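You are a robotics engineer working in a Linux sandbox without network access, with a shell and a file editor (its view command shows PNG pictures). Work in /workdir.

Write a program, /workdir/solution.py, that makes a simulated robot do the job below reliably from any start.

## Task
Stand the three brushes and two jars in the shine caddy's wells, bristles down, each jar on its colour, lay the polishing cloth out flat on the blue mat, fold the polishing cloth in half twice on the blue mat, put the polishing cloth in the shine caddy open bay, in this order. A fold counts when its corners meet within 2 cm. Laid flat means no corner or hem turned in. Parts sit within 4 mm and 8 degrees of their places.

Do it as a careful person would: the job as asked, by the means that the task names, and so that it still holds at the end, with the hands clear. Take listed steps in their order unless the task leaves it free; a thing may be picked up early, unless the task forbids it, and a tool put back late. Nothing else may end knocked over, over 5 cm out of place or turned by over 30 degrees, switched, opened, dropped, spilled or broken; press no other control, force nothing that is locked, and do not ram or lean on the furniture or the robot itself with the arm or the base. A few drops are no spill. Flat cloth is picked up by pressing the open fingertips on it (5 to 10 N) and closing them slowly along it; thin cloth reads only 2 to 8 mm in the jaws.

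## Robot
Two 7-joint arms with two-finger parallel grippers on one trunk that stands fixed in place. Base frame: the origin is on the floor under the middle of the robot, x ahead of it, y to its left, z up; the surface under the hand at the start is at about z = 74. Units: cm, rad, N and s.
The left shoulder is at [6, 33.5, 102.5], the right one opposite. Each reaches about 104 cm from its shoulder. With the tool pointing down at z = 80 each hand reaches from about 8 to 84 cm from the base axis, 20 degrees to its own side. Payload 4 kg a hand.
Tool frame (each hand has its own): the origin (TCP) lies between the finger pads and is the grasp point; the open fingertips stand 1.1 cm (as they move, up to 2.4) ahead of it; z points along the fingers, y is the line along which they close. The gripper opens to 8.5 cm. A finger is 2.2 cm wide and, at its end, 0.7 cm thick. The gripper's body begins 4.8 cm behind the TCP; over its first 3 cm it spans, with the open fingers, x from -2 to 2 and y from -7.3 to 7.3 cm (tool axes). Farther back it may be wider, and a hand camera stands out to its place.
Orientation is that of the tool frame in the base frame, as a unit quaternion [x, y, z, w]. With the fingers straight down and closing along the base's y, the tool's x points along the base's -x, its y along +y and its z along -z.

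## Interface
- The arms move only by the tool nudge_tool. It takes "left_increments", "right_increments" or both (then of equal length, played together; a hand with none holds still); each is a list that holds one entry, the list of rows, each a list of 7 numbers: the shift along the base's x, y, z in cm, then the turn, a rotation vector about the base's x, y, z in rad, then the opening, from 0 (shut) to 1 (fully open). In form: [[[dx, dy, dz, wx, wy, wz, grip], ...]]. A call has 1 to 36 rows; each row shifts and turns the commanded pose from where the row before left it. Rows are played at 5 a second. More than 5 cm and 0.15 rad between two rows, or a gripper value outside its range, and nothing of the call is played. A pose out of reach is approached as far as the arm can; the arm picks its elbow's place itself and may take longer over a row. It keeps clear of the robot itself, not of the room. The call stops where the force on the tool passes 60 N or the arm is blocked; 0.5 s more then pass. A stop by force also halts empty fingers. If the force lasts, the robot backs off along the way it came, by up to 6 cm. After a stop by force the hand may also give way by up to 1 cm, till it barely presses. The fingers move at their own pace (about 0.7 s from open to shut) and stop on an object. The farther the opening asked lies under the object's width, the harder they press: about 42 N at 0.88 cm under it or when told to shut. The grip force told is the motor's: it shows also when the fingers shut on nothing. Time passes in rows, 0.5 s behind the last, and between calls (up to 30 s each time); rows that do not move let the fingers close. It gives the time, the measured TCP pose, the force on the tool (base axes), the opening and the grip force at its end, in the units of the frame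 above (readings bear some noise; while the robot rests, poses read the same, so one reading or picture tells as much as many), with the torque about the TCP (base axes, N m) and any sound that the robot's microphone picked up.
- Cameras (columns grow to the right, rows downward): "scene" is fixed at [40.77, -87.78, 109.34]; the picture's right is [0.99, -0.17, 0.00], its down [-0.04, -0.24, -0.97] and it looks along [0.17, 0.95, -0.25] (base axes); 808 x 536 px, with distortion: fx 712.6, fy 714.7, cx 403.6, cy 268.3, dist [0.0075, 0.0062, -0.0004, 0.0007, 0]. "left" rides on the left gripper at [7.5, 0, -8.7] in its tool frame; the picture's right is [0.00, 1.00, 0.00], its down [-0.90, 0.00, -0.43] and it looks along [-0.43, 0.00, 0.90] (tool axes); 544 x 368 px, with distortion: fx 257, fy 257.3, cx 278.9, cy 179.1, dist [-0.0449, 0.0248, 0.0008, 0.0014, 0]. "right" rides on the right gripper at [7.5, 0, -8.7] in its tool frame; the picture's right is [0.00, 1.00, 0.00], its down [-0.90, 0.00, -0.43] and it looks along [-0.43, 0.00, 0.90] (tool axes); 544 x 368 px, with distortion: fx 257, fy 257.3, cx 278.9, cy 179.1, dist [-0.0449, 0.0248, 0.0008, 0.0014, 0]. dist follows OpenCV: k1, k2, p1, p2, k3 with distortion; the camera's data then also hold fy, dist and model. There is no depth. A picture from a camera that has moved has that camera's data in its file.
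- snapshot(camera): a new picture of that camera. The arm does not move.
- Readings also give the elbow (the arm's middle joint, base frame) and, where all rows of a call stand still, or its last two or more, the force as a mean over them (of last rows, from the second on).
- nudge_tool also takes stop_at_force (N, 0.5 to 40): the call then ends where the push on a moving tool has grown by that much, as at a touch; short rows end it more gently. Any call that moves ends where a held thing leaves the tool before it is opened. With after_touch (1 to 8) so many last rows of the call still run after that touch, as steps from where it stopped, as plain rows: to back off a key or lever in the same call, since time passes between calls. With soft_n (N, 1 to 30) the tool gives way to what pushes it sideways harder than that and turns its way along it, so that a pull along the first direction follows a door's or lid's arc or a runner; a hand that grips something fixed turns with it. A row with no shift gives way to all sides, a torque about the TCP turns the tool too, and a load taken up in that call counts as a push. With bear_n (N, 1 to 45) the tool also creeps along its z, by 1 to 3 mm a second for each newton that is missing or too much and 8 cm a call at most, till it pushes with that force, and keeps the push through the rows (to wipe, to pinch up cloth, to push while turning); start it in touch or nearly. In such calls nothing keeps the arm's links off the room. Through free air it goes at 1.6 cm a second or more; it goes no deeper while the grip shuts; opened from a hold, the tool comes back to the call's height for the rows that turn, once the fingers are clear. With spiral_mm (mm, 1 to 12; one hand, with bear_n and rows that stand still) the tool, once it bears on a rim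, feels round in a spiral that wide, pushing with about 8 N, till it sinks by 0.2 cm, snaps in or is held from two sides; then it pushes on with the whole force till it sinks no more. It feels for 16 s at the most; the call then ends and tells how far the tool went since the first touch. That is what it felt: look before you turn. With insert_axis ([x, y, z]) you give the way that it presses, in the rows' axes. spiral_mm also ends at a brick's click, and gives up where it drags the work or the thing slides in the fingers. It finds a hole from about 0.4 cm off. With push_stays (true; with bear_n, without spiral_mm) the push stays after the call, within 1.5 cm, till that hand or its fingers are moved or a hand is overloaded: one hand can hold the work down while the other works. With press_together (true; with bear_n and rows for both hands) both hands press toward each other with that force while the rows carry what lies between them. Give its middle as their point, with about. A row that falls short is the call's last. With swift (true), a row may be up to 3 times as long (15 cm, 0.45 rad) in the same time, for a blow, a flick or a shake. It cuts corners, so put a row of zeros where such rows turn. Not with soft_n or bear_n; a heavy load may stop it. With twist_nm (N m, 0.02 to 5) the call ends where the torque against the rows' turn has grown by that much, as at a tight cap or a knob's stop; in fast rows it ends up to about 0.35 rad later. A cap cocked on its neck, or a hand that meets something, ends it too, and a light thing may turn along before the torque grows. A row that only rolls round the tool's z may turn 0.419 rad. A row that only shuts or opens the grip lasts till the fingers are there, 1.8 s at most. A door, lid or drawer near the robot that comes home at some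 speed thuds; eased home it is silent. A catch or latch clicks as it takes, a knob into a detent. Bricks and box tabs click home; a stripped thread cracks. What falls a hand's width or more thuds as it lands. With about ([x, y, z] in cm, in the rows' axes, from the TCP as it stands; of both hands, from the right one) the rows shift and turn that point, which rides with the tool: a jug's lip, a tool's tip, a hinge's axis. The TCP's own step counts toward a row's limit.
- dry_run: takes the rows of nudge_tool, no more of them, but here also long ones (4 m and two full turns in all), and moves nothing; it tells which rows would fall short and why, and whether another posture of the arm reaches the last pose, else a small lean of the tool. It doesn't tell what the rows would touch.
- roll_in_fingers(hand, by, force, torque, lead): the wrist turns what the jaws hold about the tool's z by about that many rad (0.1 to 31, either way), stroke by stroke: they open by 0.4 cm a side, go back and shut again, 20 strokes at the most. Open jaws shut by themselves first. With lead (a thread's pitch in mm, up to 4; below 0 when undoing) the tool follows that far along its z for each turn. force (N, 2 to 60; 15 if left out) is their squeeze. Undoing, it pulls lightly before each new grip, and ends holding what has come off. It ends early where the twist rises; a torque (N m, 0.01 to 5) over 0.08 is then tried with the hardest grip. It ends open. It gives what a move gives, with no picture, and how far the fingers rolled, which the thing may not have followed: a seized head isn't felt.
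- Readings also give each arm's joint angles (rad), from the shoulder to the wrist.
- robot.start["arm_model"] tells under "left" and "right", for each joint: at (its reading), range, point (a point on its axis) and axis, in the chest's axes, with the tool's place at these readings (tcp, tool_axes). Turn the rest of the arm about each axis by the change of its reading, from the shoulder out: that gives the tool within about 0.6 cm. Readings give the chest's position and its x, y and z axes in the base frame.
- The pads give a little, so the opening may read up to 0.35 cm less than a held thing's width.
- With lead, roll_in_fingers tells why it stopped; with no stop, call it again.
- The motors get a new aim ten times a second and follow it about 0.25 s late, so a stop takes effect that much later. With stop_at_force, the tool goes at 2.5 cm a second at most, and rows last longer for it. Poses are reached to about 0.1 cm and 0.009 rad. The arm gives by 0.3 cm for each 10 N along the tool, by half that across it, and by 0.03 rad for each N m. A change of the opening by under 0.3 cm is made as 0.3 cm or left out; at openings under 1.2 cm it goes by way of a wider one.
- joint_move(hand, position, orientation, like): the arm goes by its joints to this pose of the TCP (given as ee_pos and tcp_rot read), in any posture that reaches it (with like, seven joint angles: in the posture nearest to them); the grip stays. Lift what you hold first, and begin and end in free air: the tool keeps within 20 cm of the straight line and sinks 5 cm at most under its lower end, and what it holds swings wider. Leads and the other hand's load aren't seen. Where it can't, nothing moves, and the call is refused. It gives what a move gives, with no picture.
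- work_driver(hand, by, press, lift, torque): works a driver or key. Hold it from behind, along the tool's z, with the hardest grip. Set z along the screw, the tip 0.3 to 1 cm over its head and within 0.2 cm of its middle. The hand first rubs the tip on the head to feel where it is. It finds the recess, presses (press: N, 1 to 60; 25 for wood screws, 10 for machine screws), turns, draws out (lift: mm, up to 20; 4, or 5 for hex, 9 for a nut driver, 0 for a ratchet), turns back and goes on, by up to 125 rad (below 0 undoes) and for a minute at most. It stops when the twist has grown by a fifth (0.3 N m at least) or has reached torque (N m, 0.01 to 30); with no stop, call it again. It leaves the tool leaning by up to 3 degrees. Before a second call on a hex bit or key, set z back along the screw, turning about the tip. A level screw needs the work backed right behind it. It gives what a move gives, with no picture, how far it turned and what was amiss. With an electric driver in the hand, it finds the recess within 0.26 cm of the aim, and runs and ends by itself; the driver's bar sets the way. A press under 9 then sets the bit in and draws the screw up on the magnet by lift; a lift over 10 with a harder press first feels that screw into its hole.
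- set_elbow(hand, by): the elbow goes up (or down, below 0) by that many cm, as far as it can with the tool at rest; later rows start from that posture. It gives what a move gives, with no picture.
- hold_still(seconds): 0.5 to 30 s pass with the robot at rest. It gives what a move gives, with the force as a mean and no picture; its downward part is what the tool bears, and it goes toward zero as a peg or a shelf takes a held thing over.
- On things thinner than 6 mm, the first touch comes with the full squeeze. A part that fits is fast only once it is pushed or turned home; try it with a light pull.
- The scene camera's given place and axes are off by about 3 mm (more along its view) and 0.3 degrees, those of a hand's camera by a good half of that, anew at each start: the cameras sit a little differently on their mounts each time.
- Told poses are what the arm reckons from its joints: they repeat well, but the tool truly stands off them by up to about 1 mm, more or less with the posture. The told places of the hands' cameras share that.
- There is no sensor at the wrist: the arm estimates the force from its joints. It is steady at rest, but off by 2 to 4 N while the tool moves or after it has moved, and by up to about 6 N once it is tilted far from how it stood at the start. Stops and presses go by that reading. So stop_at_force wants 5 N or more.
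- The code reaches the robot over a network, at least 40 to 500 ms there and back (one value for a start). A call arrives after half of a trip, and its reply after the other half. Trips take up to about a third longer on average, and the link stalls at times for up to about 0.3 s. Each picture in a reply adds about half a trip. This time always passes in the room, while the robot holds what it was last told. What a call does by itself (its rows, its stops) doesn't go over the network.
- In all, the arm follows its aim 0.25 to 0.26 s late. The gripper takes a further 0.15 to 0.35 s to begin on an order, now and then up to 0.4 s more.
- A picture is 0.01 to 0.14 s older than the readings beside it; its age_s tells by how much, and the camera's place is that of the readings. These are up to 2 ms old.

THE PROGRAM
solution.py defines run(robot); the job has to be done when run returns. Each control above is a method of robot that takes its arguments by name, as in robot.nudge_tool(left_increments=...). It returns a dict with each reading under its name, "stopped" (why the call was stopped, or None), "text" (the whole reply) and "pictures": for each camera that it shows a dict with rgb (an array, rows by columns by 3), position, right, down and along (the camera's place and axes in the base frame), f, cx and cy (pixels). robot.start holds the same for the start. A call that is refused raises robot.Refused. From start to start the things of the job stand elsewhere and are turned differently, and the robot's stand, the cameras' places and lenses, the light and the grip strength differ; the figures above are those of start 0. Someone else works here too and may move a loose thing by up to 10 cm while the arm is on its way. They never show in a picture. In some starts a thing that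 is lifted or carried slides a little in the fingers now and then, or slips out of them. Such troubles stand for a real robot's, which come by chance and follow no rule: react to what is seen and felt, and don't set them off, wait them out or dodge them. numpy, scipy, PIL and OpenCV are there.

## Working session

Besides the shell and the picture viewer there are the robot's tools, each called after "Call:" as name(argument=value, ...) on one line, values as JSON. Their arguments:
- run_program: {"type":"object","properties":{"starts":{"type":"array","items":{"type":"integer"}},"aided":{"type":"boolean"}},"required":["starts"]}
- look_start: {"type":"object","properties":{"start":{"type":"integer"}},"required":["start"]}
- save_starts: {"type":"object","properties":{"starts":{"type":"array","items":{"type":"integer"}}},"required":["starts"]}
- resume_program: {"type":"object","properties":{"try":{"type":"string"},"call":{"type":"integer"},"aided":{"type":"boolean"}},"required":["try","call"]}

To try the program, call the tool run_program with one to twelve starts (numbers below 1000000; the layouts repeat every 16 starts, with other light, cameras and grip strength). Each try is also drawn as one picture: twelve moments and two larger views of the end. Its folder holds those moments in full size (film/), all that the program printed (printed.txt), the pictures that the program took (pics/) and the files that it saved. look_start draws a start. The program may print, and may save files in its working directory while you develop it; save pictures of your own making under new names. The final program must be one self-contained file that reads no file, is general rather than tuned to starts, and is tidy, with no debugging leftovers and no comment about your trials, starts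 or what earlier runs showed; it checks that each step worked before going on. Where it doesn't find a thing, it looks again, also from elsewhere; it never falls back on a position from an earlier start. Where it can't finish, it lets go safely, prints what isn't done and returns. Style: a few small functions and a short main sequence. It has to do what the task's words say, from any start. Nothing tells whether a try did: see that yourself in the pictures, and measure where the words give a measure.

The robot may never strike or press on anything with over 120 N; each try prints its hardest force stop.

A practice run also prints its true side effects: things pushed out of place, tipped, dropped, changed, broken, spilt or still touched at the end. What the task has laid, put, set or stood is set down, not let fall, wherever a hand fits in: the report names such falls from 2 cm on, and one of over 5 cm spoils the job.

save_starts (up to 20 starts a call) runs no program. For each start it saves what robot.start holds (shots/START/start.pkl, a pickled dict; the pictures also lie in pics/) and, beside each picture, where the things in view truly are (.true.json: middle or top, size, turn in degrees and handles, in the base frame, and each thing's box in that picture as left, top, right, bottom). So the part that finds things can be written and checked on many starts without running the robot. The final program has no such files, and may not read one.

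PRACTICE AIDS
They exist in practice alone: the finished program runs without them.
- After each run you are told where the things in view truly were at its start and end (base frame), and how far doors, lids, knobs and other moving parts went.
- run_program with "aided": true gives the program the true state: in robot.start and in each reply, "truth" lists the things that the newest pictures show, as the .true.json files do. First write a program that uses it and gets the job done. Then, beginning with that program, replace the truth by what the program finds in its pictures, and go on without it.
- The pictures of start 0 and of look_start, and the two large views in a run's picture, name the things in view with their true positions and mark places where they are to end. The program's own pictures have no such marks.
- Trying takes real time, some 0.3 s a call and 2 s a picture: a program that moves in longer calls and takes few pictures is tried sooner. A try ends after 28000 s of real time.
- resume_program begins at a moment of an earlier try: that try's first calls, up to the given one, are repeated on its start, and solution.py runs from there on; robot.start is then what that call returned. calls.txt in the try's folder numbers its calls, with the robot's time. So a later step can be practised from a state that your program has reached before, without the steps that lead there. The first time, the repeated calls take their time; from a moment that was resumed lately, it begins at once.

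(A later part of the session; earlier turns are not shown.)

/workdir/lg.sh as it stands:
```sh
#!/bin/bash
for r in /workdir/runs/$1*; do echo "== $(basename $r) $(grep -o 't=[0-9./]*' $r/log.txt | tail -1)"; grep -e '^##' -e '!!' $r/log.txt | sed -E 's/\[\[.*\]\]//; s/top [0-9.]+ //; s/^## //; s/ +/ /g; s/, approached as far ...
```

```bash
cd /workdir && ./lg.sh 046 110 45
```

```text
== 046_start0 t=502.8/1227
mat [70.5 6.7] 20.800000000000004
look {} open 0.34 edges [10.1 16.2 13.6 13.8]
flat? [77.9 2.5] 20.2 21.4 85 [4.8 2.8 2.7 6.1] 293
near flaws [0.71 1.32] 10.231324449942932
neatest [81.5 12.9] 0.3555790857474009
 !! [left hand out of reach, approached as far as th
trailed 31.1 flaws 0.87 {l: (3, 2.0)} open 0.28 edges [13.5 13.3 21.9 18.8]
 !! [right hand out of reach, approached as far as t
diagonal 39.5 {l: (3, 2.0), r: (1, 2.1)} open 0.15 edges [26.7 21. 29.9 23.7]
laid diagonal {l: (3, 2.1), r: (1, 1.6)} open 0.47 edges [27.7 22.6 31.3 24.1]
 !! [left hand out of reach, approached as far as th
took side {l: (2, 0.4), r: (1, 1.6)} open 0.46 edges [27.7 21.4 29.5 23. ]
edge 18.9 {l: (2, 0.4), r: (1, 2.1)} open 0.12 edges [25.4 21.6 31.3 15. ]
laid away {l: (2, 0.4), r: (1, 2.1)} open 0.69 edges [21.2 19.8 29.7 14.2]
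look {} open 0.72 edges [24.2 23.1 30.4 14.1]
flat? [73.1 3.4] 24.6 31.4 10 [1.5 5.3 1.5 0.5] 612
near flaws [0.32 0.57] 18.689301752607022
 !! [left hand out of reach, approached as far as th
 !! [right hand out of reach, approached as far as t
took near 15.9 {l: (3, 1.6), r: (0, 4.9)} open 0.71 edges [26.1 23.4 30.2 13.1]
stretched 15.1 {l: (3, 1.6), r: (0, 5.9)} open 0.09 edges [25.3 20.1 30. 17.2]
laid near {l: (3, 1.5), r: (0, 3.8)} open 0.77 edges [28.1 21.1 31.8 14.8]
look {} open 0.78 edges [28.1 21.1 31.8 14.9]
flat? [69.4 4.5] 22.6 32.3 87 [3.6 0.6 0.5 1.6] 658
near flaws [0.71 0.73] 17.323394586512197
 !! [left hand out of reach, approached as far as th
 !! [right hand out of reach, approached as far as t
took near 14.2 {l: (3, 1.8), r: (0, 2.9)} open 0.74 edges [28.5 21.5 31.1 14.4]
stretched 13.5 {l: (3, 1.8), r: (0, 3.4)} open 0.13 edges [25.5 20.5 28.6 15. ]
laid near {l: (3, 1.9), r: (0, 2.5)} open 0.7 edges [28.5 19.7 31.1 14.1]
look {} open 0.73 edges [28.1 19.6 31. 15.1]
flat? [68.4 3.4] 22.1 32.0 87 [4.5 0.2 0.2 0.7] 608
near flaws [0.61 0.66] 17.24905794529081
 !! [left hand out of reach, approached as far as th
 !! [right hand out of reach, approached as far as t
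took near 14.0 {l: (3, 2.0), r: (0, 3.2)} open 0.7 edges [28.2 19.6 30.8 13.8]
stretched 13.5 {l: (3, 1.9), r: (0, 3.3)} open 0.13 edges [26.9 20.8 27.5 14.4]
laid near {l: (3, 1.9), r: (0, 3.3)} open 0.69 edges [28.2 19.9 30.9 13.7]
look {} open 0.71 edges [28. 19.8 30.2 14.5]
flat? [68.6 3.8] 22.2 31.7 89 [5.2 0.2 0.3 0.9] 588
near flaws [1.14 0.81] 16.72423391369542
neatest [84.2 -6.9] 0.5462276268005373
 !! [right hand out of reach, approached as far as t
trailed 35.7 flaws 0.62 {r: (1, 2.7)} open 0.35 edges [19.7 11.7 27.9 17.3]
 !! [left hand out of reach, approached as far as th
== 046_start2 t=628.4/1607
mat [70.7 2.5] 20.200000000000003
look {} open 0.26 edges [ 8.2 14.1 10.4 12.7]
flat? [74.1 -5.8] 16.7 17.9 1 [3. 5.3 1.7 0.8] 220
near flaws [2.43 3.37] 12.560254774486067
neatest [ 82.6 -12.2] 0.7784951047102611
 !! [right hand out of reach, approached as far as t
trailed 28.4 flaws 0.81 {r: (2, 5.8)} open 0.22 edges [16.2 14.7 12.1 15.4]
 !! [left hand out of reach, approached as far as th
diagonal 34.2 {l: (0, 1.3), r: (2, 5.9)} open 0.13 edges [29.2 16.4 16.8 24.5]
trailed 36.7 flaws 1.05 {l: (0, 1.2)} open 0.32 edges [23.5 15.7 27.5 16.1]
 !! [right hand out of reach, approached as far as t
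diagonal 39.8 {l: (0, 1.5), r: (2, 1.1)} open 0.12 edges [29.6 19.7 26.9 24.8]
laid diagonal {l: (0, 1.3), r: (2, 1.1)} open 0.47 edges [29.8 21.2 28.4 25. ]
 !! [left hand out of reach, approached as far as th
took side {l: (1, 2.3), r: (2, 1.1)} open 0.47 edges [30.4 21.6 28.1 24.2]
edge 19.1 {l: (1, 2.3), r: (2, 1.1)} open 0.1 edges [31.4 20.3 20.5 15.9]
laid away {l: (1, 2.5), r: (2, 1.1)} open 0.57 edges [30.7 19.7 18.6 14.5]
look {} open 0.61 edges [31.9 21.4 20.2 14.4]
flat? [74.6 0.8] 22.0 32.1 5 [4. 7.7 1.1 0.7] 508
near flaws [0.43 1.12] 11.27208942476949
 !! [left hand out of reach, approached as far as th
 !! [right hand out of reach, approached as far as t
took near 6.6 {l: (0, 2.0), r: (3, 3.6)} open 0.56 edges [32.1 21.3 21.6 12.2]
 !! [stopped in row 4 (right hand): the held thing l
trouble the cloth slipped out of the fingers
 !! [left hand out of reach, approached as far as th
 !! [right hand out of reach, approached as far as t
look {} open 0.29 edges [12. 7.2 10.5 12.4]
flat? [75.2 -1.3] 14.1 24.8 4 [3.8 4.8 5.3 1.5] 234
near flaws [2.6 0.29] 7.151223671512452
neatest [63. -4.] 0.2910340102513631
 !! [right hand out of reach, approached as far as t
trailed 21.6 flaws 1.77 {r: (3, 7.6)} open 0.16 edges [14.7 10.7 7.4 18.9]
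 !! [left hand out of reach, approached as far as th
diagonal 30.5 {l: (0, 2.8), r: (1, 6.9)} open 0.15 edges [28.2 10.7 29.3 20.4]
trailed 32.6 flaws 0.81 {l: (0, 2.7)} open 0.3 edges [19.2 15.2 27.9 13.7]
 !! [right hand out of reach, approached as far as t
diagonal 38.2 {l: (0, 2.8), r: (2, 2.2)} open 0.16 edges [27. 19.2 29.7 21.4]
laid diagonal {l: (0, 2.9), r: (2, 2.1)} open 0.44 edges [29. 21.3 31.9 24.5]
 !! [right hand out of reach, approached as far as t
took side {l: (0, 2.9), r: (3, 1.1)} open 0.49 edges [29. 20.3 31.1 24.1]
edge 19.0 {l: (0, 2.8), r: (3, 1.1)} open 0.1 edges [24.1 22. 31.3 21. ]
laid away {l: (0, 2.7), r: (3, 1.1)} open 0.7 edges [19.8 21.4 30.4 19.2]
look {} open 0.73 edges [22.5 21.7 31.2 23.8]
flat? [72.8 5.3] 23.7 31.6 83 [1.5 0.7 0.7 6.2] 602
== 046_start3 t=689.1/1874
mat [70.9 13.4] 31.0
look {} open 0.27 edges [ 9.9 16.5 9.7 10.4]
flat? [72.6 11.3] 16.0 20.2 11 [2.2 5.4 2.5 5. ] 217
near flaws [0.97 0.8 ] 10.212247548899315
neatest [83.4 8.3] 0.6004880379637081
 !! [right hand out of reach, approached as far as t
trailed 32.1 flaws 0.20 {r: (2, 6.1)} open 0.36 edges [20.1 17. 11.4 21.5]
 !! [left hand out of reach, approached as far as th
diagonal 35.5 {l: (0, 1.3), r: (2, 6.5)} open 0.15 edges [30.1 17.2 18.8 23.4]
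laid diagonal {l: (0, 1.2), r: (2, 5.4)} open 0.48 edges [30.9 16.5 19.4 24.1]
 !! [left hand out of reach, approached as far as th
took side {l: (1, 1.1), r: (2, 5.6)} open 0.5 edges [30.3 16.6 18.5 24.6]
edge 21.9 {l: (1, 1.2), r: (2, 6.5)} open 0.13 edges [30.5 23.4 14.1 16. ]
laid away {l: (1, 1.1), r: (2, 4.7)} open 0.73 edges [30.2 24. 15.9 18.8]
look {} open 0.75 edges [31.7 24.4 15.8 18.9]
flat? [74.3 11.5] 24.1 31.3 6 [1. 4.8 3.5 0.6] 623
near flaws [0.85 1.33] 19.281597444195338
 !! [left hand out of reach, approached as far as th
 !! [right hand out of reach, approached as far as t
took near 16.3 {l: (0, 1.4), r: (3, 3.4)} open 0.7 edges [30.1 24.5 16.5 17.1]
stretched 15.8 {l: (0, 1.4), r: (3, 5.3)} open 0.13 edges [29.1 20.2 23.8 18. ]
laid near {l: (0, 1.3), r: (3, 3.9)} open 0.72 edges [30.1 17.9 22.9 14.9]
look {} open 0.74 edges [30.2 17.9 23. 15.1]
flat? [68.7 12.7] 21.8 31.4 89 [3.1 2.3 0.4 1.5] 606
near flaws [1.2 0.85] 17.328877632437713
 !! [left hand out of reach, approached as far as th
 !! [right hand out of reach, approached as far as t
took near 14.8 {l: (0, 1.6), r: (3, 3.3)} open 0.7 edges [29.9 17.7 25.1 13.7]
stretched 14.5 {l: (0, 1.7), r: (3, 5.4)} open 0.12 edges [27.8 15.9 22.9 17.2]
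laid near {l: (0, 1.5), r: (3, 2.8)} open 0.68 edges [30.2 16.9 26.2 14.4]
look {} open 0.71 edges [30.2 16.9 26.1 14.9]
flat? [69. 13.] 20.6 31.0 1 [0.4 2. 1. 0.4] 590
near flaws [1.5 0.47] 18.301092863542333
 !! [left hand out of reach, approached as far as th
 !! [right hand out of reach, approached as far as t
took near 15.3 {l: (0, 1.3), r: (3, 2.9)} open 0.68 edges [29.6 17.1 27.4 14. ]
stretched 14.9 {l: (0, 1.3), r: (3, 3.4)} open 0.1 edges [27.4 16.1 25.1 15.8]
laid near {l: (0, 1.3), r: (3, 2.7)} open 0.69 edges [28.5 16.1 25.9 15.8]
look {} open 0.7 edges [28.4 16.1 26. 16. ]
flat? [69.4 13.4] 20.7 31.6 4 [1.2 2.9 0.8 1.2] 579
near flaws [2.23 0.81] 17.700000000000003
neatest [54.9 4.9] 0.5253215940793355
 !! [right hand out of reach, approached as far as t
trailed 22.7 flaws 2.12 {r: (3, 2.4)} open 0.23 edges [10.9 3.6 17.5 13.3]
 !! [left hand out of reach, approached as far as th
== 046_start5 t=598.5/1515
mat [71.1 3. ] 20.800000000000004
look {} open 0.27 edges [10.6 17.4 4.7 13.8]
flat? [79.1 0.7] 15.0 19.5 16 [2.7 3.1 4.4 3.3] 216
near flaws [0.48 1.66] 11.311056537742179
neatest [70.4 5.7] 0.4809444151322047
 !! [left hand out of reach, approached as far as th
trailed 24.6 flaws 1.09 {l: (0, 2.0)} open 0.23 edges [22.2 3. 17.5 13.8]
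 !! [right hand out of reach, approached as far as t
diagonal 28.9 {l: (0, 2.0), r: (1, 3.1)} open 0.09 edges [28.4 18.7 31.3 18.6]
trailed 31.7 flaws 1.01 {r: (1, 2.9)} open 0.29 edges [19.8 12.8 25.6 15.9]
 !! [left hand out of reach, approached as far as th
diagonal 36.5 {l: (3, 3.9), r: (1, 2.9)} open 0.22 edges [26.2 18.3 28.1 17.2]
laid diagonal {l: (3, 3.8), r: (1, 3.0)} open 0.49 edges [28.8 19.4 30.2 18.7]
 !! [right hand out of reach, approached as far as t
took side {l: (3, 3.7), r: (0, 0.9)} open 0.5 edges [29.7 21.1 30.6 19.1]
edge 16.1 {l: (3, 3.8), r: (0, 0.9)} open 0.09 edges [29.9 18.5 26.6 17.5]
laid away {l: (3, 3.2), r: (0, 0.9)} open 0.66 edges [28.5 15. 28.5 17.8]
look {} open 0.66 edges [29. 15.2 28.5 19. ]
flat? [74.3 3.9] 21.7 32.0 83 [2. 3.5 0.8 0.3] 560
near flaws [0.56 0.4 ] 19.602295783912666
 !! [left hand out of reach, approached as far as th
 !! [right hand out of reach, approached as far as t
took near 15.6 {l: (2, 2.6), r: (1, 1.3)} open 0.64 edges [28.3 15.8 28.3 19.2]
stretched 15.7 {l: (2, 3.2), r: (1, 1.3)} open 0.14 edges [31.4 17.9 26.5 15.5]
laid near {l: (2, 2.8), r: (1, 1.5)} open 0.76 edges [31.3 17.3 29.2 20.2]
look {} open 0.82 edges [31.9 23. 28.4 20.2]
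flat? [69.9 2.9] 23.9 32.7 3 [1.5 1.2 0.7 1.7] 677
near flaws [1.6 1.09] 22.817756243767708
 !! [left hand out of reach, approached as far as th
 !! [right hand out of reach, approached as far as t
took near 18.6 {l: (2, 2.2), r: (1, 1.6)} open 0.77 edges [30.4 21. 28.2 20.6]
stretched 18.4 {l: (2, 2.7), r: (1, 1.6)} open 0.13 edges [31.2 21.6 24.7 18.5]
laid near {l: (2, 2.1), r: (1, 1.6)} open 0.83 edges [31. 20.9 26. 23.7]
look {} open 0.85 edges [30.7 21.7 26.7 23.7]
flat? [69.4 3.1] 23.3 32.1 4 [0.6 1.2 0.5 1.5] 696
near flaws [0.87 0.75] 22.17746604100658
 !! [left hand out of reach, approached as far as th
 !! [right hand out of reach, approached as far as t
took near 19.0 {l: (2, 2.4), r: (1, 1.9)} open 0.8 edges [30.3 21.3 27.5 24.1]
stretched 18.3 {l: (2, 2.3), r: (1, 2.0)} open 0.15 edges [27.6 21.4 26.2 21.4]
laid near {l: (2, 2.3), r: (1, 1.6)} open 0.78 edges [29.9 20.8 29.2 23.3]
look {} open 0.82 edges [31.3 20.2 29.3 23.3]
flat? [69.2 3.3] 23.3 32.6 89 [1.4 0.5 0.8 1.4] 680
near flaws [1.43 0.64] 20.300985197768117
neatest [85.1 -8.1] 0.28027724564075496
== 046_start6 t=238.8/541
mat [71. 3.1] 20.800000000000004
look {} open 0.26 edges [ 9.2 15.2 10. 13.7]
flat? [79.3 -0.9] 17.0 17.9 30 [2.7 5.8 1.5 0.9] 220
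near flaws [2.86 1.12] 8.075270893288968
neatest [90.2 -2.6] 0.665056611696879
 !! [right hand out of reach, approached as far as t
trailed 28.4 flaws 0.18 {r: (2, 5.4)} open 0.29 edges [20. 13.6 18.4 7.9]
 !! [left hand out of reach, approached as far as th
diagonal 33.8 {l: (0, 2.2), r: (2, 5.8)} open 0.11 edges [28.4 21.5 23.4 22.4]
trailed 34.9 flaws 0.42 {l: (0, 2.1)} open 0.3 edges [21.4 16.6 26.9 14.3]
 !! [right hand out of reach, approached as far as t
diagonal 40.3 {l: (0, 2.0), r: (2, 1.5)} open 0.12 edges [29.6 22.8 30.4 22.6]
laid diagonal {l: (0, 2.1), r: (2, 1.5)} open 0.5 edges [31.9 25. 31.1 24.8]
 !! [right hand out of reach, approached as far as t
 !! [stopped in row 1 (right hand): the held thing l
took side {l: (0, 2.1), r: (3, 1.8)} open 0.48 edges [31.9 22.6 30.7 25.5]
edge 19.8 {l: (0, 2.1), r: (3, 1.8)} open 0.08 edges [27. 22.2 29.9 22.1]
laid away {l: (0, 2.1), r: (3, 1.8)} open 0.81 edges [23.9 22.9 30.8 20.8]
look {} open 0.82 edges [25.2 23.1 31.2 21.1]
flat? [73.3 3.8] 24.6 31.7 86 [0.2 3. 2.3 2.7] 694
near flaws [1.06 0.21] 23.181242417092314
 !! [left hand out of reach, approached as far as th
 !! [right hand out of reach, approached as far as t
took near 20.7 {l: (1, 2.9), r: (2, 1.3)} open 0.81 edges [24.9 23.5 31.2 21.8]
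stretched 20.5 {l: (1, 3.0), r: (2, 1.2)} open 0.11 edges [29. 24.3 30.9 25.2]
laid near {l: (1, 2.9), r: (2, 1.2)} open 0.94 edges [31.4 23.9 32. 25.6]
look {} open 0.95 edges [31.7 23.5 32.3 25.6]
flat? [69.9 4.4] 25.9 32.2 3 [1.1 1.3 0.4 0.4] 790
== 046_start9 t=600.9/1609
mat [71. 4.7] 20.800000000000004
look {} open 0.28 edges [10.2 15.8 12.4 8.9]
flat? [74.6 4.2] 17.7 18.0 16 [4.1 5.5 1.6 3.3] 226
near flaws [0.4 1.06] 10.044899203078153
neatest [68.3 11.7] 0.37709515372912095
 !! [left hand out of reach, approached as far as th
trailed 25.1 flaws 0.20 {l: (0, 2.0)} open 0.26 edges [18.7 7.8 12.9 14.1]
 !! [right hand out of reach, approached as far as t
diagonal 38.9 {l: (0, 2.1), r: (2, 1.9)} open 0.16 edges [26.7 18.3 29.1 20. ]
laid diagonal {l: (0, 2.0), r: (2, 1.7)} open 0.44 edges [28.6 19.5 31.2 22.6]
 !! [right hand out of reach, approached as far as t
took side {l: (0, 2.0), r: (3, 0.7)} open 0.42 edges [28.4 16.4 27.2 20.1]
edge 17.2 {l: (0, 2.1), r: (3, 0.6)} open 0.09 edges [23.9 17.8 30. 19.2]
laid away {l: (0, 2.1), r: (3, 0.7)} open 0.72 edges [19.7 22.2 27. 17.3]
look {} open 0.75 edges [20.8 22.2 28.2 19.4]
flat? [75.3 5.2] 24.7 29.7 81 [0.3 4.5 1.8 3.3] 621
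near flaws [1.12 0.21] 22.58007971642262
 !! [left hand out of reach, approached as far as th
 !! [right hand out of reach, approached as far as t
took near 19.6 {l: (1, 2.2), r: (2, 2.3)} open 0.71 edges [20.9 22.7 28.2 20.5]
stretched 18.7 {l: (1, 2.7), r: (2, 2.3)} open 0.15 edges [27. 22.4 27.5 23. ]
laid near {l: (1, 2.1), r: (2, 2.2)} open 0.85 edges [26.3 22.4 29. 23.6]
look {} open 0.88 edges [26.3 22.4 29.9 23.6]
flat? [69.1 6.2] 24.6 32.0 1 [2.6 0.7 2.4 1.8] 721
near flaws [1.17 0.25] 21.4
 !! [left hand out of reach, approached as far as th
 !! [right hand out of reach, approached as far as t
took near 18.8 {l: (1, 2.0), r: (2, 2.0)} open 0.83 edges [26.3 22. 29.3 23.7]
stretched 18.5 {l: (1, 2.8), r: (2, 1.9)} open 0.14 edges [26.1 22.6 27.6 22.2]
laid near {l: (1, 2.1), r: (2, 2.0)} open 0.84 edges [27.7 21.8 29.3 20.4]
look {} open 0.86 edges [27.2 22.7 29.4 20.4]
flat? [69.5 7.1] 24.7 31.4 1 [2.7 0.1 2.9 1.4] 705
near flaws [1.25 0.43] 22.10022624318584
 !! [left hand out of reach, approached as far as th
 !! [right hand out of reach, approached as far as t
took near 18.6 {l: (1, 1.6), r: (2, 2.1)} open 0.83 edges [28.3 21.1 29.2 20.6]
stretched 18.4 {l: (1, 1.8), r: (2, 2.2)} open 0.16 edges [25.9 21.3 26. 19. ]
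laid near {l: (1, 1.7), r: (2, 1.9)} open 0.84 edges [30. 20.2 28. 22. ]
look {} open 0.84 edges [29.7 20.9 28.8 22. ]
flat? [69.7 7.2] 24.6 31.5 3 [3.4 0.8 3. 1. ] 689
near flaws [1.03 0.3 ] 20.348218595248092
neatest [54.9 -5.2] 0.3032113458712895
 !! [right hand out of reach, approached as far as t
trailed 24.3 flaws 0.67 {r: (2, 2.5)} open 0.23 edges [11. 14.5 17.9 6.2]
 !! [left hand out of reach, approached as far as th
```

```bash
cd /workdir; ls; ls dev src; wc -l src/*.py; cat mk.sh crop.py lg.sh pl.sh r.sh
```

```text
crop.py
dev
lg.sh
mk.sh
mont.py
pics
pl.sh
r.sh
runs
shots
show.py
solution.py
src
start0
v
dev:
base.py
cad.py
cloth_v1.py
cloth_v2.py
dbg.py
e1.py
e10.py
e11.py
e12.py
e13.py
e14.py
e15.py
e16.py
e17.py
e18.py
e19.py
e2.py
e20.py
e21.py
e22.py
e3.py
e4.py
e5.py
e6.py
e7.py
e8.py
e9.py
lib.py
load.py
p0.py
p1.py
p2.py
p3.py
plans.py
t1.py
t2.py
t_corner.py
tipped.json
u1.py

src:
cloth.py
motion.py
parts.py
shapes.py
vision.py
  323 src/cloth.py
  168 src/motion.py
  240 src/parts.py
  134 src/shapes.py
   74 src/vision.py
  939 total
#!/bin/bash
cd /workdir; cat src/motion.py src/vision.py src/shapes.py src/parts.py src/cloth.py $(ls src/fold.py 2>/dev/null) dev/dbg.py "$@" > solution.py; python3 -c "import solution" ; rm -f log.txt; date
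import sys,glob,os,cv2,numpy as np
sys.path[:0]=['.','dev']
exec(open('src/motion.py').read()+open('src/vision.py').read())
from load import *; from mont import *
R=sorted(glob.glob('runs/*'))[-1] if len(sys.argv)<2 or sys.argv[1]=='-' else glob.glob('runs/'+sys.argv[1]+'*')[0]
fs=[x for x in sorted(glob.glob(R+'/pics/*.png'),key=lambda x:int(os.path.basename(x).split('_')[0])) if '000_' not in x]
if len(sys.argv)>2: fs=eval('fs['+sys.argv[2]+']')
ims=[]
for f in fs:
    p=load(f); m=green(p['rgb']).astype(np.uint8); m=cv2.morphologyEx(m,cv2.MORPH_OPEN,np.ones((5,5),np.uint8))
    n,lab,st,c=cv2.connectedComponentsWithStats(m)
    if n<2: continue
    x,y,w,h,_=st[1+np.argmax(st[1:,4])]; s=int(max(w,h)*1.25)+30
    ims.append(cv2.resize(cv2.getRectSubPix(p['rgb'],(s,s),(x+w/2,y+h/2))[...,::-1],(360,360),interpolation=cv2.INTER_CUBIC))
mont(ims,min(4,len(ims)),'v/a.png',1.0,[os.path.basename(x)[:-4] for x in fs])
#!/bin/bash
for r in /workdir/runs/$1*; do echo "== $(basename $r) $(grep -o 't=[0-9./]*' $r/log.txt | tail -1)"; grep -e '^##' -e '!!' $r/log.txt | sed -E 's/\[\[.*\]\]//; s/top [0-9.]+ //; s/^## //; s/ +/ /g; s/, approached as far as the arm can: row [0-9]+ \(row [0-9]+//; s/(!!.{50}).*/\1/' | tr -d "'" | uniq | cut -c1-${2:-130} | head -${3:-40}; done
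#!/bin/bash
for r in /workdir/runs/$1*; do echo "== $(basename $r) $(grep -o 't=[0-9./]*' $r/log.txt | tail -1)"; grep -e '^## lowered' -e '^## spiral' -e '^## trouble' -e FAILED -e '!!' -e '^## tipped' -e '^## jaws' -e '^## seated' -e '^## drop' $r/log.txt | grep -v 'left the tool' | sed -E 's/ +/ /g; s/## lowered \[[^ ]* ?[^ ]* [^ ]* ([^]]*)\].*/L\1/; s/## seated\? (.).*\] /\1/; s/## //; s/(tipped.{110}).*/\1/; s/([0-9]\.[0-9][0-9])[0-9]+/\1/g' | cut -c1-150 | tr '\n' ';'; echo; done
#!/bin/bash
cd /workdir; R=$(ls -d runs/* | tail -1); echo $R; grep -v '^\[.*snap' $R/log.txt | grep -e '^##' -e '!!' ${2:+-e "$2"} | grep -v "as far as the arm can: row 1'" | sed -E 's/^## meet (\[[^]]*\]).*/   meet \1/; s/ top [0-9.]+//; s/, approached as far as the arm can//' | tr -d "'" | cut -c1-200 | tail -${1:-30}
```

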